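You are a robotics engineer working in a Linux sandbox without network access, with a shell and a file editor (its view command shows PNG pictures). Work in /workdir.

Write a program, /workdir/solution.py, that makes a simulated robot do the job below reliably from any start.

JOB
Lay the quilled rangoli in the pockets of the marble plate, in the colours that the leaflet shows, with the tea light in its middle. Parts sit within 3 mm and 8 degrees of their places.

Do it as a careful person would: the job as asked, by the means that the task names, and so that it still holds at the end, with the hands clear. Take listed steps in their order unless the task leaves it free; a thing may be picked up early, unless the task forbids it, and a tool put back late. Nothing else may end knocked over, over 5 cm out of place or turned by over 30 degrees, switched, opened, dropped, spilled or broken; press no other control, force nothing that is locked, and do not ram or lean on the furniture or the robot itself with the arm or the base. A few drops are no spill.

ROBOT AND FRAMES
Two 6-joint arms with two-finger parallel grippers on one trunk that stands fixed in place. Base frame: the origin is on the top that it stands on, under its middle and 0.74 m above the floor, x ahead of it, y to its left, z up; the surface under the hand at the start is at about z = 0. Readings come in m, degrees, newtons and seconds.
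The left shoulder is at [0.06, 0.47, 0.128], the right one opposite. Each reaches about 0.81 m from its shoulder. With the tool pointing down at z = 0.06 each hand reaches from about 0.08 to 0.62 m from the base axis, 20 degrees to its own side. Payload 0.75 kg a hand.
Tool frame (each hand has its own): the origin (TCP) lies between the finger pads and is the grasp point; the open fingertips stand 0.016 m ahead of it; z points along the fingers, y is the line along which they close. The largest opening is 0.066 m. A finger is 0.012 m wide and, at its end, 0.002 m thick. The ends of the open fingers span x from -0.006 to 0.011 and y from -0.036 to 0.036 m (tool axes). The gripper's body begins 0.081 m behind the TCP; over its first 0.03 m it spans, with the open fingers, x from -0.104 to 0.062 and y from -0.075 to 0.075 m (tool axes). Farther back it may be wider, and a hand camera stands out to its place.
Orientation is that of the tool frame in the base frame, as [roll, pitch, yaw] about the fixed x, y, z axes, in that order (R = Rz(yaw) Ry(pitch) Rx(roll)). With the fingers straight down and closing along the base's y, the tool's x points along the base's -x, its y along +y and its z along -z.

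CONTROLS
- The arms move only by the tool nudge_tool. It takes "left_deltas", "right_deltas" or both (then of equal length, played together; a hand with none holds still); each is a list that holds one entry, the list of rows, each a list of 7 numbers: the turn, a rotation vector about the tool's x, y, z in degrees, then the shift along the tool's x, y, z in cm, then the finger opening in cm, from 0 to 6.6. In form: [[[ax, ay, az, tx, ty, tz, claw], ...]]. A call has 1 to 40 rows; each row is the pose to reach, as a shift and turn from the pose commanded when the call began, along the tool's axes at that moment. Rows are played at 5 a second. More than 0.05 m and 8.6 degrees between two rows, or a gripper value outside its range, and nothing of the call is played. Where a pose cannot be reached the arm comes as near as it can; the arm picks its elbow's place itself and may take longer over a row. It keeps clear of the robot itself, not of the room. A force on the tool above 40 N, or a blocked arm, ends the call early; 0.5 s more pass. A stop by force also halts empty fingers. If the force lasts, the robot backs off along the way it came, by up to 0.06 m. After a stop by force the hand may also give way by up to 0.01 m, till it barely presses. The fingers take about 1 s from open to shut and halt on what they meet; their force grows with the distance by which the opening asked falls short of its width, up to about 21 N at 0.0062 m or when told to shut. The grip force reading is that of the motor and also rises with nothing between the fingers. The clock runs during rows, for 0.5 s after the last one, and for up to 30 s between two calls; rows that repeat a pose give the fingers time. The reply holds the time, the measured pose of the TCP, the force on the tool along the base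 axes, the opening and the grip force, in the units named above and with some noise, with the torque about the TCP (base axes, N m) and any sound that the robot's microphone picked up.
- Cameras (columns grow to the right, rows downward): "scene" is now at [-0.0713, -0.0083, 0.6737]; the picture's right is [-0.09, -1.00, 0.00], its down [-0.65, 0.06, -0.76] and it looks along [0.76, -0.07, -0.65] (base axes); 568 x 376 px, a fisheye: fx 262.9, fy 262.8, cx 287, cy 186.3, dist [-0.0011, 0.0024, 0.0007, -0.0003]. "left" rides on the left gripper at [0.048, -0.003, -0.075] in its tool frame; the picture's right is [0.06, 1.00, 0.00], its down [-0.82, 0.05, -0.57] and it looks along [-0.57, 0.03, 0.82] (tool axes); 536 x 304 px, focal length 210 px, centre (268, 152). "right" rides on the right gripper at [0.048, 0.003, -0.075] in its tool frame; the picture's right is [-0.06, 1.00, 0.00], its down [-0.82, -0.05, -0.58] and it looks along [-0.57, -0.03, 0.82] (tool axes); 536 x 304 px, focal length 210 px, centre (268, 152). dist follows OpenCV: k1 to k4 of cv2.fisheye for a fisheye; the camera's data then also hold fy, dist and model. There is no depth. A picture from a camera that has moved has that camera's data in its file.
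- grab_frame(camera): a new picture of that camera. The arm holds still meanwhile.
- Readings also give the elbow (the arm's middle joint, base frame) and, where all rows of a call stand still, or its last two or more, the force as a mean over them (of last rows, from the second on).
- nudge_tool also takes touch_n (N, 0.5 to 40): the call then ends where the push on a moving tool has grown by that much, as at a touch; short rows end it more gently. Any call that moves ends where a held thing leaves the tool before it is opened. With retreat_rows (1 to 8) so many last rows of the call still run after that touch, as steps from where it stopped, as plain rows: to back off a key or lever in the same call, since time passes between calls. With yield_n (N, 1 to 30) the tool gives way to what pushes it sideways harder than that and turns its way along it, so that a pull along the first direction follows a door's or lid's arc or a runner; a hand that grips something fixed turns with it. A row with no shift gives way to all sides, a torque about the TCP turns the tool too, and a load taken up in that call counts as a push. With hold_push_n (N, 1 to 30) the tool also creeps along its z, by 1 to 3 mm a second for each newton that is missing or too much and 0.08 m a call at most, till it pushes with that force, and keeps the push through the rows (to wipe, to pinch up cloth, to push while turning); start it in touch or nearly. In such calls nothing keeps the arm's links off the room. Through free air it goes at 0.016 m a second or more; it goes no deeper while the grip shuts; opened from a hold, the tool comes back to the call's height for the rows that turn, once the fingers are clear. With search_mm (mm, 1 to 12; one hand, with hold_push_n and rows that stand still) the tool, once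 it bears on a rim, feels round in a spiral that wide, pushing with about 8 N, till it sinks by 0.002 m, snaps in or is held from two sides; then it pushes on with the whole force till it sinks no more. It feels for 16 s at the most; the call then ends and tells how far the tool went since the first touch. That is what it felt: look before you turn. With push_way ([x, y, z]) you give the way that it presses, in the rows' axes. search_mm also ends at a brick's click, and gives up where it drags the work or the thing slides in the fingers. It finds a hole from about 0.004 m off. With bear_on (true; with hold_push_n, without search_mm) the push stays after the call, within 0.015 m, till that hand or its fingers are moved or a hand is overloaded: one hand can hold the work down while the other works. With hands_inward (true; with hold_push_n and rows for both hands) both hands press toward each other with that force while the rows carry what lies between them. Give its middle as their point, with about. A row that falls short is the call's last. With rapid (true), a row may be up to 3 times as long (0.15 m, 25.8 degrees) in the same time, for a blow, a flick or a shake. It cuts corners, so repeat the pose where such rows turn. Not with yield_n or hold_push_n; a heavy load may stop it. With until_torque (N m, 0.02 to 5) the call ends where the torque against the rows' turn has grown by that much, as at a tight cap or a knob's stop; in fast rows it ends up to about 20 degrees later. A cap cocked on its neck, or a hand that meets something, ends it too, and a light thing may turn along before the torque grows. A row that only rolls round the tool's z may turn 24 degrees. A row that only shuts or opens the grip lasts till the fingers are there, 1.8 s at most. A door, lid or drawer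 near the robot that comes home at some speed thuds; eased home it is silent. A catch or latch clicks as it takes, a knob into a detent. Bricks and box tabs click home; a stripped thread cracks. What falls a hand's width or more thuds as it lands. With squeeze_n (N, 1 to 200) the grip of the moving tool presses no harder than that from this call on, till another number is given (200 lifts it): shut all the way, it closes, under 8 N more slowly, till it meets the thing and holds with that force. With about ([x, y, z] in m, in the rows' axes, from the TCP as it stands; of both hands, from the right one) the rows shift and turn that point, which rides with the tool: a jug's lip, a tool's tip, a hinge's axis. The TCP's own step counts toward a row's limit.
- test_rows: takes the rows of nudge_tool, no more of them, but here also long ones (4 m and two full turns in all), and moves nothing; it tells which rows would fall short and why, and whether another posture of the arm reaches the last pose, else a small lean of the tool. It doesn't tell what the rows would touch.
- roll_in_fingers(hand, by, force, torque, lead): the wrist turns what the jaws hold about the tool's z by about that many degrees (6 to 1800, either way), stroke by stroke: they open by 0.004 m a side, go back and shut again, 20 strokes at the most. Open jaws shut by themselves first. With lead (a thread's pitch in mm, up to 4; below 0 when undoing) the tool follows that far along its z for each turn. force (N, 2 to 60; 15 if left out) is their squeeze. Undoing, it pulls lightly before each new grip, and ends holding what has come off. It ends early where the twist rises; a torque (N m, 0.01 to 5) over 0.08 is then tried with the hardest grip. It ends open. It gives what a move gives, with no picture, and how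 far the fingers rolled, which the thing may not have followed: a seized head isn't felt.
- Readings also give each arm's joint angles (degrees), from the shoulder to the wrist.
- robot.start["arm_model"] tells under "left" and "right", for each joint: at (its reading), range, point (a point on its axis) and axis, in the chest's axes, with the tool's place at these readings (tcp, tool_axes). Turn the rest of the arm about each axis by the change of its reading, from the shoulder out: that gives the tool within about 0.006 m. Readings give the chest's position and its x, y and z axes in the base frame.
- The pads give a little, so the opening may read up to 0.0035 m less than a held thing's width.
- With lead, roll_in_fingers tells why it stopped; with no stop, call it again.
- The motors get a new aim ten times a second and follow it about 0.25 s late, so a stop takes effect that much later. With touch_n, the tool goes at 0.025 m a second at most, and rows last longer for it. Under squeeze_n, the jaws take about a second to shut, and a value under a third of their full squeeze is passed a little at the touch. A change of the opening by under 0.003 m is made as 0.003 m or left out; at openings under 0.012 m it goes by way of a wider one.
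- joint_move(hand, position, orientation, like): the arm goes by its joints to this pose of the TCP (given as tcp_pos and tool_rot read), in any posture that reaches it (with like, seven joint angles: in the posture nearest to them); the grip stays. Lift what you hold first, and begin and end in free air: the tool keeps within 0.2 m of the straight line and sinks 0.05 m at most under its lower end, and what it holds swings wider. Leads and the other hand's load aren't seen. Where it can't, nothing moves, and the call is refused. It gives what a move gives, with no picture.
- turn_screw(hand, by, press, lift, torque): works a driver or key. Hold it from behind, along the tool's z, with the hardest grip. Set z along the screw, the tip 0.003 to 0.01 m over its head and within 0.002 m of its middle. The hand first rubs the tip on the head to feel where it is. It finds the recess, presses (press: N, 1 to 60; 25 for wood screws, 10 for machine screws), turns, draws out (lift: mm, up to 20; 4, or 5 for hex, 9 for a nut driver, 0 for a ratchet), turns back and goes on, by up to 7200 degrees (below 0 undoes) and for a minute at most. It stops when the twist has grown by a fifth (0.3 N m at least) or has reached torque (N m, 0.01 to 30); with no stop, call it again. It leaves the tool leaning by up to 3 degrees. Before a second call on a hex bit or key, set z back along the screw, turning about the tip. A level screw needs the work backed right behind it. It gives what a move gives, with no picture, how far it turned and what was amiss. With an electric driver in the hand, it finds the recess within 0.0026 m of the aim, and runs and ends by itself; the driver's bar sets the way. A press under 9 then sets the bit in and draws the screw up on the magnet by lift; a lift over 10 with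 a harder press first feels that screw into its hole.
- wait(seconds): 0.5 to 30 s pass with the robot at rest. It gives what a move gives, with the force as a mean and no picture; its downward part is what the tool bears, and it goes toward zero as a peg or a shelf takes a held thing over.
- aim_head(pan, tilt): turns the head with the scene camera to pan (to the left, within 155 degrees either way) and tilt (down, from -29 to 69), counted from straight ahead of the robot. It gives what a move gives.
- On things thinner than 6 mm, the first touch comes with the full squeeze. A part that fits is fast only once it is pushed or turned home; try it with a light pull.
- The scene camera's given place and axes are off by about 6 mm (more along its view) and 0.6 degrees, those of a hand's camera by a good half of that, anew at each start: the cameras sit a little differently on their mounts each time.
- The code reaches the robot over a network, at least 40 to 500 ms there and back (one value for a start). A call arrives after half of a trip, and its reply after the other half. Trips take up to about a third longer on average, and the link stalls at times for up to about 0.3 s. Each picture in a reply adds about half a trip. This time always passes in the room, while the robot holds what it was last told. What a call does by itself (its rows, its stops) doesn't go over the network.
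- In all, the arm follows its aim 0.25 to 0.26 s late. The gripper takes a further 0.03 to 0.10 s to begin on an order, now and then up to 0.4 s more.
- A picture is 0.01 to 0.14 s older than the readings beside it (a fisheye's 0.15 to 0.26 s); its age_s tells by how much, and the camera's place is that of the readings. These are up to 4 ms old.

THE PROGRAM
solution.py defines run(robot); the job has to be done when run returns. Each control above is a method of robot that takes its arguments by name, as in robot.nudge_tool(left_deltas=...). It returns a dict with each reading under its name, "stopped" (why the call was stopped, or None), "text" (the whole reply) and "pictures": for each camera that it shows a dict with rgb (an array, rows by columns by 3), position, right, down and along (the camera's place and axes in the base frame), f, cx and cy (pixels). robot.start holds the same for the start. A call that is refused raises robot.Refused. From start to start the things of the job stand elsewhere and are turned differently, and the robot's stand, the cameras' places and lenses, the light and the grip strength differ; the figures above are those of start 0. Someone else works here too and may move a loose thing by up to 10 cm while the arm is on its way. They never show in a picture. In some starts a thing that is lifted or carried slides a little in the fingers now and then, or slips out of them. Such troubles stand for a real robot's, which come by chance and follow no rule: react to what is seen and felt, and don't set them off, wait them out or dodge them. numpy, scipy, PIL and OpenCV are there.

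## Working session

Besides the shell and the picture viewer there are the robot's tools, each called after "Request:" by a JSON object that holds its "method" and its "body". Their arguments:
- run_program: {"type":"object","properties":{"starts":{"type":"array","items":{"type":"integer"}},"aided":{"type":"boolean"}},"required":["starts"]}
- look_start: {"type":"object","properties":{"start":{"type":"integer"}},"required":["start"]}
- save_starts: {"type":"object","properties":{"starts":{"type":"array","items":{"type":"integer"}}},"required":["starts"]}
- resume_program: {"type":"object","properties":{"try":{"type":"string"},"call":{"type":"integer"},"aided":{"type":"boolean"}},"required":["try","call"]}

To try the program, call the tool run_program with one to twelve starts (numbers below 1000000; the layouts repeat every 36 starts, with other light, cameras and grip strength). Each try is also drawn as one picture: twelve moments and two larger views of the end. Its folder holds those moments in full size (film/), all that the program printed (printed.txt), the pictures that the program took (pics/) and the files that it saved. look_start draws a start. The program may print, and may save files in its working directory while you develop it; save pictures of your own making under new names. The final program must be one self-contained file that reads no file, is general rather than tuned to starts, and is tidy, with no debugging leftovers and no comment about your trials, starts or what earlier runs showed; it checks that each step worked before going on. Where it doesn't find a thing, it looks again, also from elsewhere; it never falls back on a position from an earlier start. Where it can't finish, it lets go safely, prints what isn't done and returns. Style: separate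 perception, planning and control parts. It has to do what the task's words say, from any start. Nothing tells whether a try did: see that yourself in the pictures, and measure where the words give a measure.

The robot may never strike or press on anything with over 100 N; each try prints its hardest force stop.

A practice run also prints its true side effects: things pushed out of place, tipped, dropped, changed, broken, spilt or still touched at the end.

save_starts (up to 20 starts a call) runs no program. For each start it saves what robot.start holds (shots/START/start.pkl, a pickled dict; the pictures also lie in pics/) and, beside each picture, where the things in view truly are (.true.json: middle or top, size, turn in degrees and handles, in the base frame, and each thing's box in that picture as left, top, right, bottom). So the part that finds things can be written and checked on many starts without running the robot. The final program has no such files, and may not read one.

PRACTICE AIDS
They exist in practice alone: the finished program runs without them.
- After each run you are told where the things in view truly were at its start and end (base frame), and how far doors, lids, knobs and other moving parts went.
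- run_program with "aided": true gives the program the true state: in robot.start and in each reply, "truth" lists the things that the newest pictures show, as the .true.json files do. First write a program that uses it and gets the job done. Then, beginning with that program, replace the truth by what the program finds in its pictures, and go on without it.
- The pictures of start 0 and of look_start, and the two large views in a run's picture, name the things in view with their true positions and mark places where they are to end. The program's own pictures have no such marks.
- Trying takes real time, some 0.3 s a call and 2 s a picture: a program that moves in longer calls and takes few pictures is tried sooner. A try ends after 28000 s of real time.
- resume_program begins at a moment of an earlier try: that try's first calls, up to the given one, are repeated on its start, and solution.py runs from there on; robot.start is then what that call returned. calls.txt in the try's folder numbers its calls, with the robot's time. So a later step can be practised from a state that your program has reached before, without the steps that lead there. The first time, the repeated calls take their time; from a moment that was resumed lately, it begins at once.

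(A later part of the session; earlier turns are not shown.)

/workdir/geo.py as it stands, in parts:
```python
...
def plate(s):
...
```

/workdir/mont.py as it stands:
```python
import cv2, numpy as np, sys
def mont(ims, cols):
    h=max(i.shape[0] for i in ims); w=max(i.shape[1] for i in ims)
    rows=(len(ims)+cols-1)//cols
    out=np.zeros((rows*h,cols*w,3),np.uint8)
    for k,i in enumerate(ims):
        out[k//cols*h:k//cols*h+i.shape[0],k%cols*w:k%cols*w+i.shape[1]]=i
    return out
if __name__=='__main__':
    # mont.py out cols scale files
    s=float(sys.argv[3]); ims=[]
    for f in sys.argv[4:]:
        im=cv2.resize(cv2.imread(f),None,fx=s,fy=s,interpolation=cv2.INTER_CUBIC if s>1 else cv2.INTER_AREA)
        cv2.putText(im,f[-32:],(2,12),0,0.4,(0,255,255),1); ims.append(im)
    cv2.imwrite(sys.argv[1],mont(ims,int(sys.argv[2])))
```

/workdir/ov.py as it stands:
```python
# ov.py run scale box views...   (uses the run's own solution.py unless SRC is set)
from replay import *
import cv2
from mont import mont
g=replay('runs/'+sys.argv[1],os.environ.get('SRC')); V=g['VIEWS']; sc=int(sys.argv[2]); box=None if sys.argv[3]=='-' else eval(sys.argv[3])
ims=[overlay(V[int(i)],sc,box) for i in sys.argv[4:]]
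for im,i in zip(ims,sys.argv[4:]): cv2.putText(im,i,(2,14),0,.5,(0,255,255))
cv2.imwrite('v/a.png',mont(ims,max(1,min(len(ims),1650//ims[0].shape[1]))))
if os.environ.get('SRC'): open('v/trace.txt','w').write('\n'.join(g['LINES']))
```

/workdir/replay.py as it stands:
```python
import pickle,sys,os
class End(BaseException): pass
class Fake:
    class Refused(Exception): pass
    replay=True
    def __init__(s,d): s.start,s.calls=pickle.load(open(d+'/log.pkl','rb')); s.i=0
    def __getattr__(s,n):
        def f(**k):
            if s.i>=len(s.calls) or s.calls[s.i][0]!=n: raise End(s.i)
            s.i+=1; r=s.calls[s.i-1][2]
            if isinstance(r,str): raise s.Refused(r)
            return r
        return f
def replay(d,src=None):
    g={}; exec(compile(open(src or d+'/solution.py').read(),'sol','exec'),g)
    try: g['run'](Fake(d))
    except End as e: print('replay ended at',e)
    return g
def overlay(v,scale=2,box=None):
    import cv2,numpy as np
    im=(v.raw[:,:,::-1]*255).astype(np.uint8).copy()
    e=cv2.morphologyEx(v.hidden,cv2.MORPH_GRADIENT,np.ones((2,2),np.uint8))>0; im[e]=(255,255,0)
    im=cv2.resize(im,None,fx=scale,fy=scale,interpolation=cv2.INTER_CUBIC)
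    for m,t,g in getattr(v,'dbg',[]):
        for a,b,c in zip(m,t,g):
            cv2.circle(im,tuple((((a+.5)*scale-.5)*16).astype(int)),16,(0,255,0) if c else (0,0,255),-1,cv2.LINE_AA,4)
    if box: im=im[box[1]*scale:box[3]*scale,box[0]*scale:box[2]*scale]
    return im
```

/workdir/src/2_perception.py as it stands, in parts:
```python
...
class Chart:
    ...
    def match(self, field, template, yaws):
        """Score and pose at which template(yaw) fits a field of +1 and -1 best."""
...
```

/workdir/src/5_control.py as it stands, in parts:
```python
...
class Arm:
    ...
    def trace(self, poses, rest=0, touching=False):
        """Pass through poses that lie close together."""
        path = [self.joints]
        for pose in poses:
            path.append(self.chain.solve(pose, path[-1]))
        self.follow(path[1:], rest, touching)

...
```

Request:
{"method": "run_program", "body": {"starts": [2,0]}}

```text
start 2: the program ran to its end; ended at 963 s after 571 calls; force stops 0; side effects: none; picture: runs/012_start2/film.png
truly, at the start (base frame, m): marble rangoli plate middle [0.27, -0.002, 0.007], turned -93.0 degrees; large quilled petal middle [0.281, 0.285, 0.012], turned -81.0 degrees; large quilled leaf middle [0.289, 0.427, 0.008], turned -9.0 degrees; large quilled coil middle [0.334, 0.298, 0.012], turned -59.0 degrees; large quilled petal middle [0.224, 0.209, 0.012], turned -93.0 degrees; large quilled leaf middle [0.396, 0.285, 0.012], turned -93.0 degrees; large quilled coil middle [0.344, 0.22, 0.012], turned -152.0 degrees; large quilled petal middle [0.224, 0.285, 0.012], turned -76.0 degrees; large quilled leaf middle [0.396, 0.361, 0.012], turned 83.0 degrees; large quilled coil middle [0.27, 0.369, 0.012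], turned -17.0 degrees; large quilled petal middle [0.281, -0.219, 0.012], turned 101.0 degrees; large quilled leaf middle [0.224, -0.295, 0.012], turned -80.0 degrees; large quilled coil middle [0.281, -0.371, 0.012], turned -90.0 degrees; large quilled petal middle [0.224, -0.219, 0.012], turned 95.0 degrees; large quilled leaf middle [0.281, -0.295, 0.012], turned -88.0 degrees; large quilled coil middle [0.224, -0.371, 0.012], turned -96.0 degrees
truly, at the end (base frame, m): marble rangoli plate middle [0.27, -0.002, 0.007], turned -93.0 degrees; large quilled petal middle [0.238, -0.051, 0.017], turned -124.0 degrees; large quilled leaf middle [0.351, 0.039, 0.017], turned 28.0 degrees; large quilled coil middle [0.371, -0.008, 0.017], turned -58.0 degrees; large quilled petal middle [0.302, 0.048, 0.017], turned 57.0 degrees; large quilled leaf middle [0.195, 0.048, 0.017], turned -33.0 degrees; large quilled coil middle [0.326, 0.083, 0.017], turned 139.0 degrees; large quilled petal middle [0.244, 0.05, 0.017], turned 117.0 degrees; large quilled leaf middle [0.275, 0.089, 0.017], turned 87.0 degrees; large quilled coil middle [0.224, 0.089, 0.017], turned -51.0 degrees; large quilled petal middle [0.211, 0.002, 0.017], turned 177.0 degrees; large quilled leaf middle [0.189, -0.042, 0.017], turned -153.0 degrees; large quilled coil middle [0.169, 0.004, 0.017], turned -98.0 degrees; large quilled petal middle [0.329, -0.005, 0.017], turned -3.0 degrees; large quilled leaf middle [0.346, -0.051, 0.017], turned 147.0 degrees; large quilled coil middle [0.215, -0.086, 0.017], turned -69.0 degrees
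missing: []
cpu 83 calls 571 views 118

start 0: the program ran to its end; ended at 1115 s after 546 calls; force stops 0; side effects: none; picture: runs/012_start0/film.png
truly, at the start (base frame, m): marble rangoli plate middle [0.337, -0.006, 0.007], turned -83.0 degrees; large quilled petal middle [0.354, 0.296, 0.012], turned 151.0 degrees; large quilled leaf middle [0.216, 0.24, 0.008], turned -62.0 degrees; large quilled coil middle [0.323, 0.374, 0.012], turned -95.0 degrees; large quilled petal middle [0.274, 0.209, 0.012], turned -93.0 degrees; large quilled leaf middle [0.446, 0.285, 0.012], turned -93.0 degrees; large quilled coil middle [0.385, 0.447, 0.008], turned -136.0 degrees; large quilled petal middle [0.262, 0.446, 0.008], turned -177.0 degrees; large quilled leaf middle [0.446, 0.361, 0.012], turned 83.0 degrees; large quilled coil middle [0.37, 0.216, 0.012], turned -20.0 degrees; large quilled petal middle [0.331, -0.219, 0.012], turned 101.0 degrees; large quilled leaf middle [0.274, -0.295, 0.012], turned -80.0 degrees; large quilled coil middle [0.331, -0.371, 0.012], turned -90.0 degrees; large quilled petal middle [0.274, -0.219, 0.012], turned 95.0 degrees; large quilled leaf middle [0.331, -0.295, 0.012], turned -88.0 degrees; large quilled coil middle [0.274, -0.371, 0.012], turned -96.0 degrees
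truly, at the end (base frame, m): marble rangoli plate middle [0.337, -0.006, 0.007], turned -83.0 degrees; large quilled petal middle [0.302, 0.041, 0.017], turned 127.0 degrees; large quilled leaf middle [0.409, 0.049, 0.017], turned 36.0 degrees; large quilled coil middle [0.276, 0.074, 0.017], turned -117.0 degrees; large quilled petal middle [0.359, 0.049, 0.017], turned 68.0 degrees; large quilled leaf middle [0.326, 0.083, 0.017], turned -83.0 degrees; large quilled coil middle [0.376, 0.087, 0.017], turned 136.0 degrees; large quilled petal middle [0.395, 0.002, 0.017], turned 6.0 degrees; large quilled leaf middle [0.255, 0.029, 0.017], turned -23.0 degrees; large quilled coil middle [0.437, 0.007, 0.017], turned -9.0 degrees; large quilled petal middle [0.373, -0.053, 0.017], turned -53.0 degrees; large quilled leaf middle [0.266, -0.059, 0.017], turned -143.0 degrees; large quilled coil middle [0.398, -0.087, 0.017], turned -18.0 degrees; large quilled petal middle [0.315, -0.059, 0.017], turned -113.0 degrees; large quilled leaf middle [0.348, -0.095, 0.017], turned -83.0 degrees; large quilled coil middle [0.297, -0.099, 0.017], turned -60.0 degrees
missing: []
cpu 79 calls 546 views 111
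```

View /workdir/runs/012_start2/film.png

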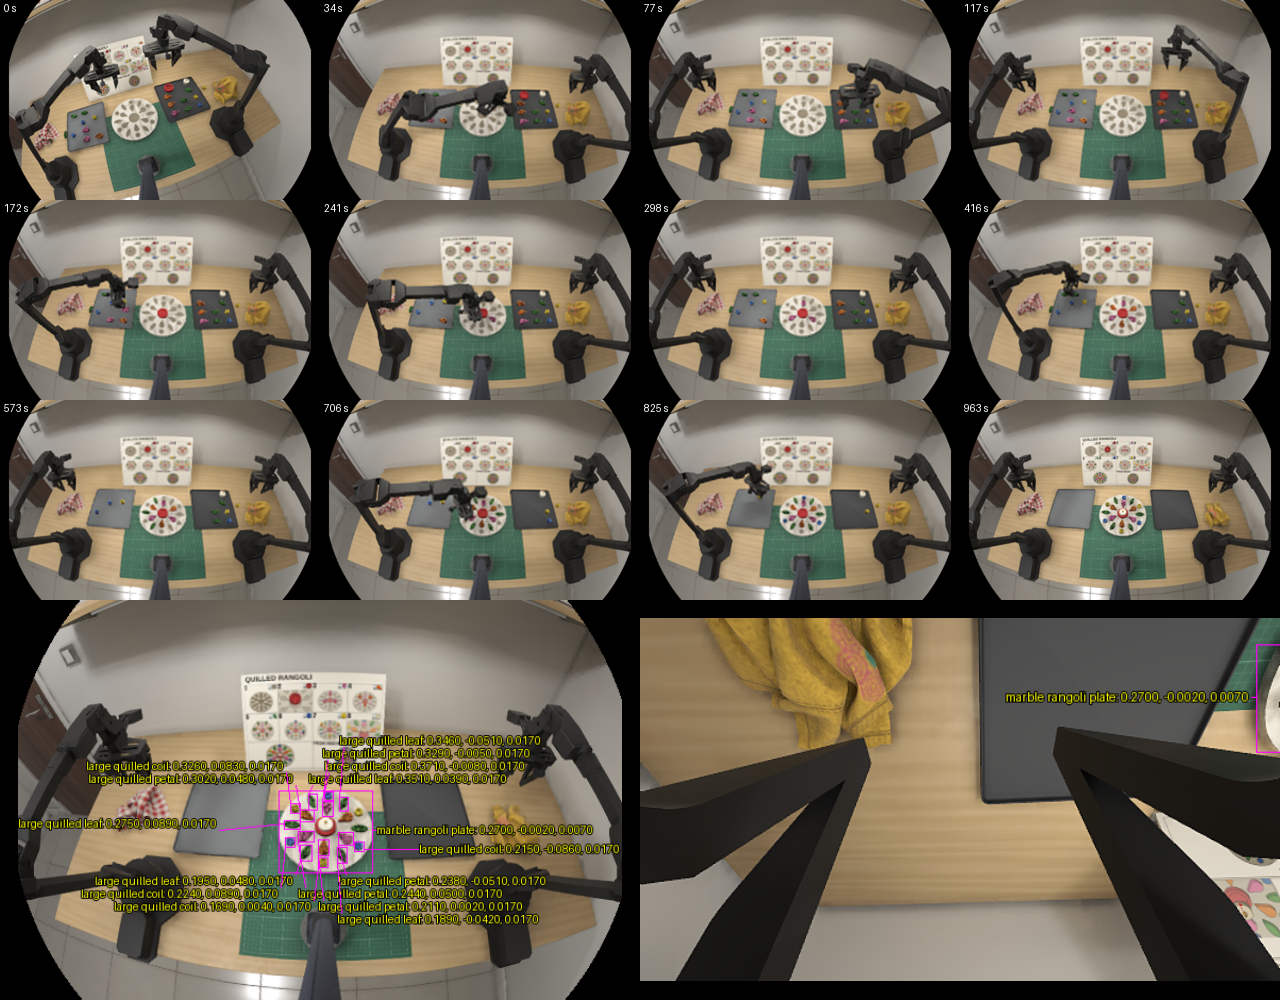

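```bash
cd /workdir && grep -v "settle\|sight\|inspect\|room\|  down" runs/012_start2/trace.txt | cut -c1-170
```

```text
[7|v0] overview 0.84 [273.  -6.  14.   0.   0.  -4.]
[36|v14] calib 1.16 [273.14  -2.33  14.     0.     0.    -3.39] [ 0.14  0.07 -0.14 -0.17 -0.55 -0.1  -0.35  0.19 -0.44  0.44 -0.18 -0.06] [ 0.4   0.01 -0.12 -1.15 -0.37  
[40|v15] overview 0.84 [273.  -6.  14.   0.   0.  -4.]
[42|v16] looked (0.24, np.float64(0.5)) orange petal 0.77@0.228,0.199 green leaf 0.61@0.297,0.426 pink petal 0.87@0.231,0.275
[44|v17] looked (0.42, np.float64(0.48)) blue coil 0.39@0.339,0.295 yellow coil 0.48@0.348,0.216 green leaf 0.76@0.402,0.281 green leaf 0.76@0.402,0.360
[46|v18] looked (0.4, np.float64(0.26)) blue coil 0.81@0.275,0.369
[48|v19] looked (0.2, np.float64(0.26)) pink petal 0.85@0.288,0.277
[51|v20] looked (0.24, np.float64(-0.5)) blue coil 0.91@0.229,-0.369 tea light 0.88@0.414,-0.369 yellow coil 0.46@0.323,-0.598 yellow coil 0.61@0.280,-0.581 yellow coil 0
[53|v21] looked (0.42, np.float64(-0.48)) holder 0.94@0.400,-0.243
[55|v22] looked (0.4, np.float64(-0.26)) orange petal 0.81@0.340,-0.211 green leaf 0.88@0.344,-0.356
[57|v23] looked (0.2, np.float64(-0.26)) yellow coil 0.53@0.284,-0.373 orange petal 0.81@0.284,-0.211 green leaf 0.84@0.285,-0.296
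[57|v23] == holder [ 399.83 -243.13    2.  ] pocket 0 right 0.14 0.00 
[64|v25] grip 55.40 [-0.09 -0.4   0.58 -0.09  0.   -0.17]
[68|v26] held 80 0.89 0.25 [-0.3   0.26 -0.63  0.32  1.92 -0.  ] y 0.26 w 55.40
[68|v26] plate 244 0.98 -0.05 [ 0.14 -0.1  -0.13 -0.03 -0.11  0.02]
[70|v26]   trim [ 1.   -0.08  9.21 -0.05 -0.22 -0.29]
[71|v26]   trim [ 0.12 -0.22  4.89 -0.06  0.1   0.03]
[72|v26]   press [0.43 0.19 0.18 0.05 0.   0.06]
[76|v27] plate 404 0.97 -0.05 [ 0.    0.12  0.02 -0.02 -0.15 -0.02]
[76|v27] CHECK holder 117 0.97 -0.65 [-0.4   0.05 -0.79  0.35  0.01  0.  ] error 0.90
[77|v27] == pink petal [288.   277.11   2.  ] pocket 2 left 0.88 0.00 
[82|v29] looked (np.float64(0.3280035259808471), np.float64(0.2771060125800215)) pink petal 0.88@0.298,0.199
[82|v29] == pink petal [298.03 198.51   2.  ] pocket 3 left 1.07 -8.00 
[92|v31] grip 25.80 [0.65 0.07 0.47 0.12 0.07 0.04]
[96|v32] held 65 0.90 0.07 [-0.53  0.12  0.03 -0.15 -0.98  0.13] y 0.12 w 25.80
[96|v32] plate 171 1.00 -0.03 [-0.28  0.36 -0.07 -0.04 -0.08 -0.04]
[98|v32]   trim [-0.44 -0.01  7.17 -0.12  0.04  0.2 ]
[99|v32]   trim [-0.39 -0.89  3.96 -0.22  0.44 -0.01]
[100|v32]   trim [ 0.6   0.02  3.48  0.09 -0.05 -0.39]
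[101|v32]   press [-0.26  0.23  1.98 -0.02 -0.16  0.  ]
[102|v32]   circle [-0.48  0.01 -1.11  0.08 -0.06  0.21]
[106|v33] plate 226 1.00 -0.04 [-0.07 -0.08 -0.17 -0.02 -0.05  0.03]
[106|v33] CHECK pink petal 95 0.99 -0.16 [-0.8   0.01 -0.16 -0.09 -2.09 -0.09] error 2.05
[107|v33] == pink petal [231.29 275.32   2.  ] pocket 2 left 1.22 0.00 
[118|v35] grip 25.80 [-1.27  1.14  0.52 -0.18 -0.28  0.33]
[123|v36] held 59 0.88 0.72 [ 0.04  0.11  0.05 -0.28  0.6   0.15] y -0.10 w 25.80
[123|v36] plate 235 1.00 -0.06 [ 0.53 -0.33 -0.08 -0.04 -0.04  0.02]
[125|v36]   trim [-1.02  0.39  7.5  -0.09  0.27 -0.51]
[126|v36]   trim [ 0.09  0.49  6.49  0.02  0.07 -0.21]
[127|v36]   trim [ 0.6   0.43  4.08  0.03 -0.23  0.19]
[128|v36]   press [-0.58  0.27  1.18  0.03  0.27  0.18]
[129|v36]   circle [-0.27 -0.15 -0.22 -0.17  0.17  0.18]
[133|v37] plate 396 0.96 -0.04 [ 0.12  0.3  -0.24  0.02 -0.01  0.01]
[133|v37] CHECK pink petal 87 0.91 -0.15 [ 0.2  -0.02 -0.23  0.36  1.8   0.65] error 1.05
[134|v37] == pink petal [ 229.16 -205.34    2.  ] pocket 1 right 0.64 0.00 
[143|v39] grip 25.80 [ 1.62  0.71  1.54 -0.24  0.38  0.  ]
[147|v40] held 54 0.87 0.91 [-0.68  0.25  0.09  0.53 -0.42  0.4 ] y 0.25 w 25.80
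[147|v40] plate 134 1.00 -0.04 [ 0.3  -0.33  0.33  0.08 -0.   -0.02]
[149|v40]   trim [-0.4  -0.55  7.37 -0.23  0.04  0.11]
[150|v40]   trim [ 0.88  0.05  5.97  0.08 -0.06 -0.08]
[151|v40]   trim [-0.19 -1.08  3.32 -0.33  0.34 -0.07]
[152|v40]   press [-0.01  0.42 -0.39 -0.12  0.35 -0.06]
[156|v41] plate 207 0.98 -0.01 [-0.58 -0.05 -0.05  0.03 -0.05  0.02]
[156|v41] CHECK pink petal 96 1.00 0.25 [-0.25  0.14  0.13  0.05 -1.75 -0.14] error 1.10
[157|v41] == orange petal [228.04 198.57   2.  ] pocket 4 left 0.68 0.00 
[165|v43] grip 25.80 [ 0.17 -0.4   0.37  0.03  0.02  0.5 ]
[169|v44] held 57 0.84 0.60 [-0.54  0.22  0.06  0.11 -0.39  0.26] y 0.22 w 25.80
[169|v44] plate 106 1.00 -0.04 [ 0.06  0.62  0.15 -0.1  -0.12 -0.  ]
[171|v44]   trim [-0.07 -0.    6.58  0.07 -0.05  0.09]
[172|v44]   press [ 0.11  0.36 -1.22 -0.03  0.05 -0.02]
[176|v45] plate 183 1.00 -0.03 [-0.1   0.12  0.16 -0.12 -0.06 -0.06]
[176|v45] CHECK orange petal 93 0.97 -0.14 [-0.55  0.06  0.01 -0.17 -2.04  0.04] error 1.59
[177|v45] == orange petal [ 339.79 -211.01    2.  ] pocket 6 right 0.75 0.00 
[186|v47] grip 25.80 [ 0.62 -0.4   0.88 -0.09  0.18  0.04]
[190|v48] held 50 0.78 0.86 [-0.16  0.55  0.2   0.51 -0.28 -0.34] y 0.55 w 25.80
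[190|v48] plate 92 0.99 -0.02 [ 0.92 -1.06  0.37  0.18 -0.05 -0.03]
[192|v48]   trim [-0.79  0.58  9.17  0.32  0.18 -0.11]
[193|v48]   trim [ 0.37 -0.21  4.53 -0.09 -0.14  0.31]
[194|v48]   trim [ 0.37 -0.2   4.63 -0.09 -0.13  0.11]
[195|v48]   press [-0.43  0.35  0.23  0.1   0.19  0.05]
[199|v49] plate 169 0.99 -0.05 [-0.34  0.18  0.33  0.19 -0.04  0.07]
[199|v49] CHECK orange petal 96 1.00 -0.05 [-1.07 -0.13  0.03  1.   -1.28 -0.45] error 1.79
[200|v49] == orange petal [ 283.51 -211.35    2.  ] pocket 5 right 1.03 0.00 
[208|v51] grip 25.80 [ 0.03 -0.78  1.62 -0.02 -0.23  0.3 ]
[212|v52] held 44 0.66 1.27 [-0.02 -0.55  0.07  0.5   0.78 -0.73] y 0.55 w 25.80
[212|v52] plate 166 0.99 -0.02 [-0.36 -0.2  -0.1   0.01 -0.12  0.04]
[214|v52]   trim [ 0.73  0.24  7.48 -0.03 -0.12  0.41]
[215|v52]   trim [ 0.42  0.82  5.06  0.27 -0.22  0.22]
[216|v52]   trim [-0.08 -0.05  5.09  0.03 -0.03 -0.28]
[217|v52]   press [-0.33 -0.41 -0.37 -0.48  0.13 -0.43]
[221|v53] plate 271 0.93 -0.05 [-0.08 -0.41 -0.57 -0.02 -0.08 -0.08]
[221|v53] CHECK orange petal 82 0.85 -0.51 [ 0.25 -0.43 -0.31  1.27  1.58  0.3 ] error 1.31
[222|v53] == green leaf [295.1  426.18   2.  ] pocket 9 left 0.07 0.00 
[225|v54] == green leaf [402.17 280.85   2.  ] pocket 9 left 0.24 0.00 
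[232|v56] grip 18.20 [ 0.55 -0.62  1.01  0.04  0.03  0.1 ]
[236|v57] held 50 0.94 -0.55 [ 0.58 -0.12  0.24 -0.45  1.03  0.91] y 0.12 w 18.20
[236|v57] plate 139 1.00 -0.03 [ 0.11  1.23  0.03 -0.06  0.02  0.01]
[238|v57]   trim [ 0.12 -0.26  7.68 -0.12 -0.33  0.16]
[239|v57]   trim [-0.76  0.23  5.19  0.07 -0.02 -0.44]
[240|v57]   trim [ 0.15 -0.21  3.89  0.09 -0.03  0.06]
[241|v57]   press [ 0.31 -0.57 -0.84 -0.11 -0.23  0.25]
[245|v58] plate 239 0.94 -0.06 [-0.13 -0.16 -0.21 -0.04  0.04 -0.02]
[245|v58] CHECK green leaf 87 0.99 -0.62 [ 0.8  -0.44 -0.45 -0.29  0.06  1.25] error 1.15
[246|v58] == green leaf [402.17 360.1    2.  ] pocket 8 left 0.35 0.00 
[253|v60] grip 18.20 [ 0.5  -0.46  0.1   0.   -0.06  0.02]
[257|v61] held 48 1.00 -0.43 [ 0.58  0.03  0.07  0.69  0.5  -0.56] y -0.03 w 17.90
[257|v61] plate 139 1.00 -0.02 [ 0.26 -0.18  0.04 -0.04 -0.13  0.03]
[259|v61]   trim [ 0.56 -0.07  6.53 -0.21  0.05 -0.03]
[260|v61]   trim [ 0.87  0.83  5.81  0.   -0.35 -0.02]
[261|v61]   trim [-0.44  0.26  5.81 -0.   -0.25 -0.02]
[262|v61]   press [-3.26 -1.6   2.73 -0.32  0.55 -0.14]
[263|v61]   circle [-4.01 -1.4   2.53 -0.22  0.94 -0.14]
[264|v61]   circle [-4.48 -1.68  2.54 -0.42  0.85  0.06]
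[265|v61]   circle [-4.27 -1.65  2.44 -0.32  0.85 -0.14]
[266|v61]   circle [-5.   -1.78  2.44 -0.32  0.95 -0.04]
[268|v62] held 50 1.00 -0.05 [-0.1  -0.09  0.06  0.23  0.45 -0.41] y 0.06 w 18.20
[268|v62] plate 131 1.00 -0.01 [-0.2  -0.06  0.04 -0.04 -0.04  0.02]
[270|v62]   trim [ 0.11 -1.1   7.1  -0.15  0.11 -0.06]
[271|v62]   trim [-0.47 -0.01  5.8  -0.14  0.11 -0.06]
[272|v62]   trim [-0.46  0.54  4.79 -0.04  0.01  0.05]
[273|v62]   press [ 0.79  0.42 -0.93  0.06 -0.09 -0.16]
[277|v63] plate 235 0.94 -0.07 [-0.03 -0.05  0.17 -0.   -0.02  0.  ]
[277|v63] CHECK green leaf 88 1.00 -0.36 [ 0.7   0.16 -1.1   0.42 -1.79 -0.28] error 1.31
[278|v63] == green leaf [296.77 426.15  -0.09] pocket 7 left 8.40 0.00 
[287|v65] grip 18.20 [-0.64 -1.43  0.34 -0.08 -0.07 -0.39]
[291|v65] == green leaf [299.44 442.01  -0.21] pocket 7 left 0.40 0.00 
[293|v66] == green leaf [298.33 437.29  -0.11] pocket 7 left 8.40 0.00 
[300|v68] grip 18.20 [ 0.48 -0.68  0.35 -0.04  0.05  0.16]
[304|v68] == green leaf [295.59 453.66  -0.33] pocket 7 left 0.40 0.00 
[311|v70] grip 18.20 [ 0.13 -0.    0.72  0.01  0.16 -0.01]
[315|v71] held 53 1.00 -0.85 [ 0.95 -0.1  -0.09 -0.71  0.47  0.25] y 0.10 w 18.20
[315|v71] plate 84 1.00 -0.04 [-0.11  0.4   0.22 -0.09  0.    0.02]
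[317|v71]   trim [ 1.15 -0.45  6.26  0.07 -0.13 -0.1 ]
[318|v71]   trim [ 1.04 -1.32  4.72 -0.33 -0.23 -0.1 ]
[319|v71]   trim [-0.4  -1.18  4.92 -0.33 -0.13 -0.  ]
[320|v71]   press [-0.35  0.73  2.45  0.08  0.07  0.1 ]
[321|v71]   circle [-0.01  0.73 -0.85  0.18 -0.03  0.1 ]
[325|v72] plate 103 0.98 -0.01 [ 0.16 -0.22 -0.05 -0.09 -0.07 -0.03]
[325|v72] CHECK green leaf 88 1.00 -0.53 [ 0.09 -0.16 -0.63  1.84  0.85 -0.15] error 0.76
[326|v72] == green leaf [ 343.79 -356.01    2.  ] pocket 11 right 0.08 0.00 
[334|v75] looked (np.float64(0.38378986072052174), np.float64(-0.3560050089060163)) green leaf 0.89@0.345,-0.354
[334|v75] == green leaf [ 345.38 -354.13    2.  ] pocket 11 right 0.07 0.00 
[342|v77] grip 18.20 [-0.46 -0.14  0.71  0.18 -0.07 -0.38]
[346|v78] held 51 1.00 -0.25 [-0.5   0.09  0.26 -0.84 -0.39 -0.51] y 0.10 w 18.20
[346|v78] plate 84 1.00 0.04 [ 0.47 -0.25  0.31 -0.02 -0.04 -0.05]
[348|v78]   trim [ 0.23 -0.6   7.83 -0.04 -0.2   0.23]
[349|v78]   trim [ 0.34  0.2   6.4   0.16 -0.1   0.13]
[350|v78]   press [ 0.32 -0.32 -0.01  0.18 -0.11 -0.03]
[354|v79] plate 178 0.84 -0.06 [ 0.03  0.26  0.25 -0.04 -0.11 -0.04]
[354|v79] CHECK green leaf 88 1.00 -0.18 [ 0.25  0.   -0.76  0.2  -1.11 -0.15] error 0.71
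[355|v79] == green leaf [ 226.76 -295.85    2.  ] pocket 10 right 0.22 0.00 
[363|v81] grip 18.20 [ 0.64  0.61  1.49 -0.4  -0.02 -0.27]
[367|v82] held 49 0.98 -0.49 [-1.3   0.14  0.15 -0.31 -0.69 -0.85] y 0.15 w 18.20
[367|v82] plate 88 1.00 -0.01 [-0.11 -0.9  -0.1  -0.02 -0.14  0.03]
[369|v82]   trim [ 0.29  0.84  7.5   0.1  -0.15  0.21]
[370|v82]   trim [ 0.21 -0.61  5.39  0.01 -0.04  0.03]
[371|v82]   trim [-0.2  -1.18  4.18 -0.19  0.15 -0.06]
[372|v82]   press [-0.4  -0.48 -0.14 -0.29  0.35 -0.04]
[376|v83] plate 173 0.86 -0.05 [-0.21  0.06 -0.36 -0.02 -0.06  0.04]
[376|v83] CHECK green leaf 88 1.00 -0.55 [ 0.73  0.05 -0.59  0.42 -0.43 -0.1 ] error 0.89
[377|v83] == green leaf [ 284.76 -295.85    2.  ] pocket 12 right 0.49 0.00 
[385|v85] grip 18.20 [-0.08  0.39  0.75 -0.08 -0.17 -0.34]
[389|v86] held 49 0.98 -0.47 [-0.89  0.21  0.21 -0.29 -0.53 -0.72] y 0.22 w 18.20
[389|v86] plate 48 1.00 -0.01 [ 0.49  0.75  0.59  0.1  -0.05 -0.05]
[391|v86]   trim [-0.66  1.07  7.4   0.2   0.05  0.3 ]
[392|v86]   trim [-0.41 -0.97  3.68  0.01  0.06  0.03]
[393|v86]   trim [-0.3  -0.42  3.78  0.01  0.06  0.03]
[394|v86]   press [ 0.5   0.21  1.39  0.21  0.07 -0.05]
[395|v86]   circle [ 0.55  0.09 -1.03 -0.17 -0.04 -0.14]
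[399|v87] plate 60 1.00 0.01 [-0.08  0.17  0.2   0.   -0.03 -0.04]
[399|v87] CHECK green leaf 88 1.00 -0.41 [-0.27  0.   -0.35 -0.18  0.38 -0.03] error 0.42
[400|v87] == blue coil [276.03 369.01   2.  ] pocket 14 left 0.00 0.00 
[411|v89] grip 22.10 [ 0.25  0.28  1.41 -0.09  0.19 -0.02]
[415|v90] held 38 1.00 -0.60 [-0.25  0.03 -0.05 -0.06 -0.08 -0.  ] y -0.10 w 22.10
[415|v90] plate 74 1.00 0.00 [-0.43 -0.12  0.31 -0.02 -0.05  0.11]
[417|v90]   trim [-0.82 -0.13  8.11 -0.08  0.05 -0.12]
[418|v90]   trim [-0.07 -0.52  5.   -0.13 -0.03 -0.12]
[419|v90]   trim [-0.68  0.32  3.79  0.36  0.04 -0.03]
[420|v90]   press [-0.63 -0.03 -1.02  0.27  0.09  0.06]
[424|v91] plate 113 0.97 -0.05 [ 0.11  0.18  0.38 -0.02 -0.03 -0.04]
[424|v91] CHECK blue coil 64 1.00 -0.64 [ 0.51  0.29 -0.28 -0.35  0.46  0.  ] error 0.87
[425|v91] == blue coil [339.1  297.43   2.  ] pocket 13 left 1.20 -8.00 
[432|v93] grip 22.10 [ 0.57  0.34  0.04 -0.04  0.04  0.02]
[436|v94] held 42 1.00 -0.98 [-0.58  0.28 -0.09 -0.07 -0.17  0.  ] y -0.05 w 22.10
[436|v94] plate 61 0.98 -0.01 [-0.32 -0.16  0.03 -0.06 -0.01  0.02]
[438|v94]   trim [-0.85 -0.01  6.27 -0.08 -0.11  0.08]
[439|v94]   trim [-1.67  0.69  6.05  0.1   0.02  0.09]
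[440|v94]   trim [-0.71 -0.69  6.16 -0.03 -0.02  0.08]
[441|v94]   press [ 0.46 -1.78  3.79 -0.4  -0.27 -0.05]
[442|v94]   circle [ 0.58 -1.85  3.88 -0.38 -0.06 -0.46]
[443|v94]   circle [ 1.51 -2.56  3.69 -0.56 -0.18 -0.37]
[444|v94]   circle [ 1.79 -2.96  3.69 -0.56 -0.18 -0.37]
[445|v94]   circle [ 0.23 -0.58 -1.06 -0.    0.19 -0.53]
[449|v95] plate 49 1.00 0.00 [ 0.    0.06  0.13 -0.12  0.03 -0.  ]
[449|v95] CHECK blue coil 64 1.00 -0.69 [-0.09 -0.13 -0.16  0.51 -0.58  0.  ] error 0.45
[450|v95] == blue coil [ 229.16 -369.09    2.  ] pocket 15 right 0.13 0.00 
[460|v97] grip 22.10 [-1.36  0.69 -1.24 -0.01 -0.21  0.42]
[464|v98] held 41 1.00 -0.58 [-0.16  0.02 -0.09 -0.32 -0.16 -0.  ] y 0.10 w 22.10
[464|v98] plate 67 1.00 -0.01 [ 0.64 -0.69 -0.3   0.04 -0.05 -0.1 ]
[466|v98]   trim [-0.42 -0.53  7.66  0.31  0.32 -0.01]
[467|v98]   trim [-0.22 -1.39  4.3  -0.11  0.3  -0.19]
[468|v98]   trim [-0.89 -0.7   4.3  -0.11  0.29 -0.19]
[469|v98]   press [ 0.25 -0.01 -1.17 -0.09 -0.27  0.08]
[473|v99] plate 74 0.84 0.01 [ 0.13  0.06  0.21 -0.08 -0.13  0.06]
[473|v99] CHECK blue coil 64 1.00 -0.55 [ 0.19 -0.11 -0.29  0.33  0.08 -0.  ] error 0.42
[474|v99] == yellow coil [349.1  219.43   2.  ] pocket 16 left 0.09 0.00 
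[484|v101] grip 22.10 [ 0.17  0.05  0.28 -0.07  0.    0.24]
[488|v102] held 33 0.87 0.24 [-0.65  0.03 -0.04  0.59 -0.18 -0.  ] y -0.30 w 22.10
[488|v102] plate 94 1.00 -0.06 [-0.51  0.27  0.09 -0.01 -0.01  0.07]
[490|v102]   trim [ 0.28  0.44  7.41 -0.48 -0.29 -0.01]
[491|v102]   trim [-0.37 -0.09  4.73  0.02  0.21  0.09]
[492|v102]   press [-0.19  0.21 -0.18  0.06  0.07 -0.11]
[496|v103] plate 86 0.98 -0.05 [-0.25 -0.02  0.05 -0.02 -0.08 -0.05]
[496|v103] CHECK yellow coil 63 0.98 -0.53 [ 0.73  0.23 -0.24  0.95  0.2   0.  ] error 0.90
[497|v103] == yellow coil [ 332.63 -460.13    2.  ] pocket 18 right 0.06 0.00 
[505|v105] grip 22.10 [ 0.8   0.3  -0.25 -0.02  0.16 -0.07]
[509|v106] held 36 0.95 0.89 [-0.25  0.22  0.03 -1.57  0.   -0.  ] y 0.22 w 22.10
[509|v106] plate 63 1.00 0.01 [ 0.37  0.32  0.33  0.01 -0.11 -0.02]
[511|v106]   trim [0.1  0.13 8.45 0.04 0.02 0.03]
[512|v106]   trim [ 0.81 -0.37  6.54  0.04  0.02  0.04]
[513|v106]   trim [ 0.14 -0.18  5.16 -0.05  0.02  0.06]
[514|v106]   press [ 0.14 -0.52 -1.15 -0.13 -0.11 -0.29]
[518|v107] plate 74 0.93 -0.00 [ 0.26  0.3   0.55 -0.03 -0.1  -0.  ]
[518|v107] CHECK yellow coil 59 0.92 0.04 [ 0.19 -0.09 -0.13  0.42  0.16  0.  ] error 0.39
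[519|v107] == yellow coil [ 280.41 -581.34    2.  ] pocket 17 right 0.14 0.00 
[521|v108] == yellow coil [ 212.01 -569.85    2.  ] pocket 17 right 0.43 0.00 
[523|v109] == yellow coil [ 284.26 -372.85    2.  ] pocket 17 right 0.14 0.00 
[531|v111] grip 22.10 [ 0.17 -1.    1.54 -0.17  0.19 -0.29]
[535|v112] held 36 0.90 0.21 [-0.22 -0.26 -0.04  0.56  0.24  0.  ] y -0.11 w 22.10
[535|v112] plate 71 1.00 -0.01 [-0.55 -1.24 -0.32 -0.   -0.09  0.02]
[537|v112]   trim [ 0.12 -1.15  6.15 -0.25 -0.07 -0.36]
[538|v112]   trim [-0.97  0.5   6.62 -0.12  0.24  0.11]
[539|v112]   trim [ 0.23  2.46  6.58  0.45 -0.11  0.13]
[540|v112]   press [ 0.24  0.94  2.46  0.11 -0.08 -0.14]
[541|v112]   circle [-0.18 -0.54 -0.86 -0.17 -0.   -0.12]
[545|v113] plate 73 0.95 0.00 [-0.22 -0.33 -0.36 -0.1  -0.05  0.  ]
[545|v113] CHECK yellow coil 60 0.94 -0.64 [ 0.7   0.35 -0.41  0.5   0.23  0.  ] error 0.97
[546|v113] == tea light [ 410.58 -369.13    2.  ] pocket 19 right 0.03 0.00 
[556|v115] grip 37.00 [ 0.07  0.1   1.    0.06  0.13 -0.  ]
[560|v116] held 29 0.50 3.98 [-0.76 -0.4   0.38  0.04 -0.94  0.  ] y 0.03 w 37.00
[560|v116] plate 37 1.00 -0.01 [ 0.12  0.5   0.25  0.11 -0.    0.  ]
[560|v116] holder 61 1.00 -1.35 [-0.81 -0.09 -0.01 -0.01 -0.    0.  ]
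[562|v116]   trim [ 0.36 -0.53 12.48  0.03  0.03  0.03]
[563|v116]   trim [-0.1   0.32 11.68  0.08 -0.06  0.15]
[564|v116]   press [-0.46  0.54  4.59  0.04 -0.11 -0.3 ]
[565|v116]   home [-0.51  0.32 -1.32 -0.01 -0.02 -0.26]
[570|v117] plate 58 0.98 -0.00 [-0.21  0.21 -0.07  0.07 -0.12 -0.  ]
[570|v117] holder 118 0.98 -0.76 [-0.75 -0.16 -0.01 -0.    0.01  0.  ]
[570|v117] CHECK tea light 89 0.99 -0.48 [-0.72  0.06 -0.1  -0.08  0.08 -0.  ] error 0.76
```

```bash
cd /workdir && cat > summ.py <<'E'
import sys,re,glob
for d in sum((sorted(glob.glob('runs/'+a+'*')) for a in sys.argv[1:]),[]):
    try: L=open(d+'/trace.txt').read().splitlines()
    except Exception: continue
    out=[]; cur=''
    for l in L:
        m=re.match(r'\[(\d+)\|v(-?\d+)\] (.*)',l)
        if not m: cur+='\n'+l; continue
        n,v,t=m.groups(); t=t.strip(); w=t.replace('[',' ').replace(']',' ').split()
        if w[0]=='calib': cur+=f' calib {w[1]}'
        elif w[0]=='overview': cur+=f' ov{w[1]}'
        elif w[0]=='==':
            out.append(cur); i=w.index('pocket'); cur=f'v{v} {w[1][:3]}>{w[i+1]}{w[i+2][0]} c{float(w[i+3]):.0f}'+(f' L{float(w[i+4]):.0f}' if float(w[i+4]) else '')+(' RELAY' if 'relay' in w else '')
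        elif w[0]=='inspect':
            k=2 if w[1]=='holder' else 3
            if float(w[k])<.75 or float(w[k+2])<.8: cur+=f' insp({w[k]},{w[k+2]})'
        elif w[0]=='room' and float(w[1])<12: cur+=f' room{float(w[1]):.0f}'
        elif w[0]=='looked': cur+=' look' if out else ''
        elif w[0]=='grip': cur+=f' g{float(w[1]):.0f}'
        elif w[0]=='held':
            x=list(map(float,w[4:10]))
            if float(w[2])<.7 or max(abs(x[0]),abs(x[1]))>1.8 or abs(x[5])>3: cur+=f' held({w[2]} {x[0]:.1f},{x[1]:.1f},{x[2]:.1f},{x[5]:.0f})'
        elif w[0]=='plate':
            if float(w[2])<.8 or int(w[1])<30 or max(abs(float(x)) for x in w[4:6])>2: cur+=f' plate({w[1]},{w[2]},{w[4]},{w[5]})'
        elif w[0]=='press': cur+=f' p{float(w[3]):.0f}'
        elif w[0]=='circle': cur+=f'o{float(w[3]):.0f}'
        elif w[0]=='home': cur+=f'h{float(w[3]):.0f}'
        elif w[0]=='CHECK': cur+=f' e{float(w[-1]):.1f}'
        elif w[0].isupper(): cur+=' '+t[:150]
    out.append(cur); print('##',d); print(' | '.join(out))
E
python3 summ.py 012; grep -n "room\|inspect" runs/012_start2/trace.txt | sed -n '/v54/,/v75/p' | cut -c1-150; python3 ov.py 012_start2 2 130,0,400,200 66 73 74 116 117 33
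```

```text
## runs/012_start0
 ov0.83 calib 1.02 ov0.82 | v23 hol>0r c0 g55 p-0 e1.0 | v27 pin>2l c0 g26 p2o-1 e1.1 | v31 pin>1l c3 L8 g26 p2o-1 e0.8 | v35 pin>3r c1 g26 p-0 e0.5 | v39 ora>4l c1 g26 p0 e1.6 | v43 ora>6r c1 g26 p0 e1.5 | v47 ora>5r c1 g26 p2o0 e1.5 | v51 gre>8l c0 room3 | v52 gre>8l c0 g18 p2o0 e0.9 | v56 gre>9l c0 g18 p-1 e0.6 | v60 gre>7l c9 room3 room2 g18 | v62 gre>7l c1 g18 p3o-1 e0.5 | v66 gre>10r c0 insp(-0.25,0.00) look | v68 gre>10r c0 g18 p3o0 e0.5 | v72 gre>11r c0 g18 p-1 e1.1 | v76 gre>12r c2 L-8 room10 | v77 gre>12r c4 L-8 room9 room10 g18 p1 e1.1 | v81 blu>14l c0 g22 p1 e0.4 | v85 blu>13l c3 L-15 g22 p-1 e0.6 | v89 blu>15r c0 g22 p-0 e0.7 | v93 yel>16l c0 g22 p3o3o3o3o2 p1 e0.7 | v98 yel>17r c0 g22 p-1 e0.4 | v102 yel>18r c0 g22 p-1 e0.7 | v106 tea>19r c0 g37 held(0.39 -2.1,0.4,0.2,0) p3h-0 e0.7
## runs/012_start2
 ov0.84 calib 1.16 ov0.84 | v23 hol>0r c0 g55 p0 e0.9 | v27 pin>2l c1 insp(-0.16,0.07) look | v29 pin>3l c1 L-8 g26 p2o-1 e2.0 | v33 pin>2l c1 g26 p1o-0 e1.1 | v37 pin>1r c1 g26 p-0 e1.1 | v41 ora>4l c1 g26 p-1 e1.6 | v45 ora>6r c1 g26 p0 e1.8 | v49 ora>5r c1 g26 held(0.66 -0.0,-0.6,0.1,-1) p-0 e1.3 | v53 gre>9l c0 room3 | v54 gre>9l c0 insp(0.73,0.98) g18 p-1 e1.1 | v58 gre>8l c0 g18 p3o3o3o2o2 p-1 e1.3 | v63 gre>7l c8 room3 room2 g18 | v65 gre>7l c0 room3 | v66 gre>7l c8 room3 room2 g18 | v68 gre>7l c0 g18 p2o-1 e0.8 | v72 gre>11r c0 insp(0.65,0.99) look | v75 gre>11r c0 insp(0.66,1.00) g18 p-0 e0.7 | v79 gre>10r c0 g18 p-0 e0.9 | v83 gre>12r c0 g18 p1o-1 e0.4 | v87 blu>14l c0 g22 p-1 e0.9 | v91 blu>13l c1 L-8 g22 p4o4o4o4o-1 e0.5 | v95 blu>15r c0 g22 p-1 e0.4 | v99 yel>16l c0 g22 p-0 e0.9 | v103 yel>18r c0 g22 p-1 e0.4 | v107 yel>17r c0 insp(0.28,0.19) | v108 yel>17r c0 insp(0.33,0.41) | v109 yel>17r c0 g22 p2o-1 e1.0 | v113 tea>19r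 c0 g37 held(0.50 -0.8,-0.4,0.4,0) p5h-1 e0.8
157:[225|v54] inspect green leaf 0.91 75 0.85 -0.38 [296.77 426.15  -0.09  -0.02  -0.02 168.95]
158:[225|v54] room 2.78
160:[227|v55] inspect green leaf 0.78 87 0.99 0.01 [401.38 283.27   3.91  -0.     0.05  86.18]
161:[227|v55] room 29.11
162:[229|v56] inspect green leaf 0.73 86 0.98 -0.04 [401.36 283.18   3.7   -0.02   0.05  86.37]
163:[229|v56] room 29.14
177:[248|v59] inspect green leaf 0.80 88 1.00 0.08 [402.14 359.39   3.87   0.02   0.05  82.21]
178:[248|v59] room 28.78
179:[250|v60] inspect green leaf 0.75 73 0.83 -0.14 [402.18 359.29   3.63   0.06   0.09  82.16]
180:[250|v60] room 28.81
205:[280|v64] inspect green leaf 0.90 73 0.83 -0.28 [296.57 426.04  -0.13  -0.04   0.03 168.97]
206:[280|v64] room 2.79
207:[282|v65] inspect green leaf 0.87 77 0.88 -0.65 [296.66 426.25  -0.21  -0.06   0.11 169.23]
208:[282|v65] room 2.45
215:[293|v66] inspect green leaf 0.91 76 0.86 -0.24 [298.33 437.29  -0.11  -0.05  -0.1  170.62]
216:[293|v66] room 2.91
218:[295|v67] inspect green leaf 0.91 74 0.84 -0.27 [298.48 437.66  -0.12  -0.05   0.05 170.33]
219:[295|v67] room 2.62
220:[297|v68] inspect green leaf 0.88 75 0.85 -0.43 [298.37 437.91  -0.33  -0.09   0.07 170.78]
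221:[297|v68] room 2.29
226:[306|v69] inspect green leaf 0.85 88 1.00 -0.70 [295.71 451.87  -0.09  -0.03  -0.03 172.02]
227:[306|v69] room 15.65
228:[308|v70] inspect green leaf 0.85 88 1.00 -0.88 [295.69 451.94  -0.28  -0.09  -0.02 172.01]
229:[308|v70] room 14.66
244:[329|v73] inspect green leaf 0.81 87 0.99 0.85 [ 345.71 -354.46    3.91   -0.     -0.05   53.82]
245:[329|v73] room 45.18
246:[331|v74] inspect green leaf 0.65 87 0.99 0.95 [ 346.   -354.91    3.76   -0.     -0.11   53.79]
249:[336|v76] inspect green leaf 0.81 88 1.00 1.00 [ 345.72 -354.67    3.89   -0.05   -0.06   54.09]
250:[336|v76] room 43.86
251:[338|v77] inspect green leaf 0.66 88 1.00 0.94 [ 345.77 -354.53    3.95   -0.06   -0.13   53.64]
252:[338|v77] room 45.06
266:[357|v80] inspect green leaf 0.80 87 0.99 0.89 [ 227.66 -295.57    3.95   -0.05   -0.13   99.66]
267:[357|v80] room 27.71
268:[359|v81] inspect green leaf 0.77 80 0.91 0.84 [ 228.   -295.43    3.94   -0.09   -0.23   99.56]
269:[359|v81] room 29.86
284:[379|v84] inspect green leaf 0.86 84 0.95 0.92 [ 284.88 -295.55    3.92   -0.     -0.07   91.73]
285:[379|v84] room inf
286:[381|v85] inspect green leaf 0.79 86 0.98 0.99 [ 285.33 -295.34    3.93    0.     -0.17   91.54]
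287:[381|v85] room inf
303:[403|v88] inspect blue coil 0.88 64 1.00 0.20 [277.63 379.47   4.01   0.12  -0.05   0.  ]
304:[403|v88] room 31.90
305:[405|v89] inspect blue coil 0.90 64 1.00 0.15 [277.58 379.25   4.24   0.15  -0.06   0.  ]
306:[405|v89] room 31.90
323:[427|v92] inspect blue coil 0.89 63 0.98 0.00 [340.   307.42   3.99   0.09  -0.05   0.  ]
324:[427|v92] room inf
325:[429|v93] inspect blue coil 0.91 60 0.94 0.17 [340.27 307.52   4.31   0.14  -0.08   0.  ]
326:[429|v93] room inf
344:[453|v96] inspect blue coil 0.92 61 0.95 0.67 [ 228.77 -371.29    3.99   -0.     -0.06    0.  ]
345:[453|v96] room 39.94
346:[455|v97] inspect blue coil 0.91 64 1.00 0.87 [ 229.03 -371.67    4.11   -0.     -0.1     0.  ]
347:[455|v97] room 39.94
363:[477|v100] inspect yellow coil 0.77 62 0.97 0.28 [348.77 229.69   3.98  -0.04  -0.03  -0.  ]
364:[477|v100] room inf
365:[479|v101] inspect yellow coil 0.84 63 0.98 0.49 [348.79 229.65   3.99   0.01  -0.09   0.  ]
366:[479|v101] room inf
381:[500|v104] inspect yellow coil 0.83 63 0.98 0.70 [ 333.14 -462.11   -0.      0.04   -0.05    0.  ]
382:[500|v104] room 25.51
383:[502|v105] inspect yellow coil 0.89 62 0.97 0.79 [ 333.22 -461.97    0.12    0.14   -0.09    0.  ]
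384:[502|v105] room 25.52
398:[521|v108] inspect yellow coil 0.28 12 0.19 -0.52 [ 310.38 -577.49   -0.      0.05   -0.01    0.  ]
400:[523|v109] inspect yellow coil 0.33 26 0.41 -2.92 [ 207.57 -553.72   -0.06    0.01   -0.      0.  ]
402:[525|v110] inspect yellow coil 0.82 64 1.00 1.09 [ 286.25 -371.27    4.01   -0.01   -0.06   -0.  ]
403:[525|v110] room 39.94
404:[527|v111] inspect yellow coil 0.85 60 0.94 1.22 [ 286.31 -371.75    4.01   -0.08   -0.14    0.  ]
405:[527|v111] room 39.09
421:[548|v114] inspect tea light 0.89 90 1.00 0.01 [ 410.88 -371.23    4.     -0.      0.03   -0.  ]
422:[548|v114] room 19.61
423:[550|v115] inspect tea light 0.88 84 0.93 0.21 [ 410.97 -371.52    3.94    0.02    0.02   -0.  ]
424:[550|v115] room 32.43
missing: []
```

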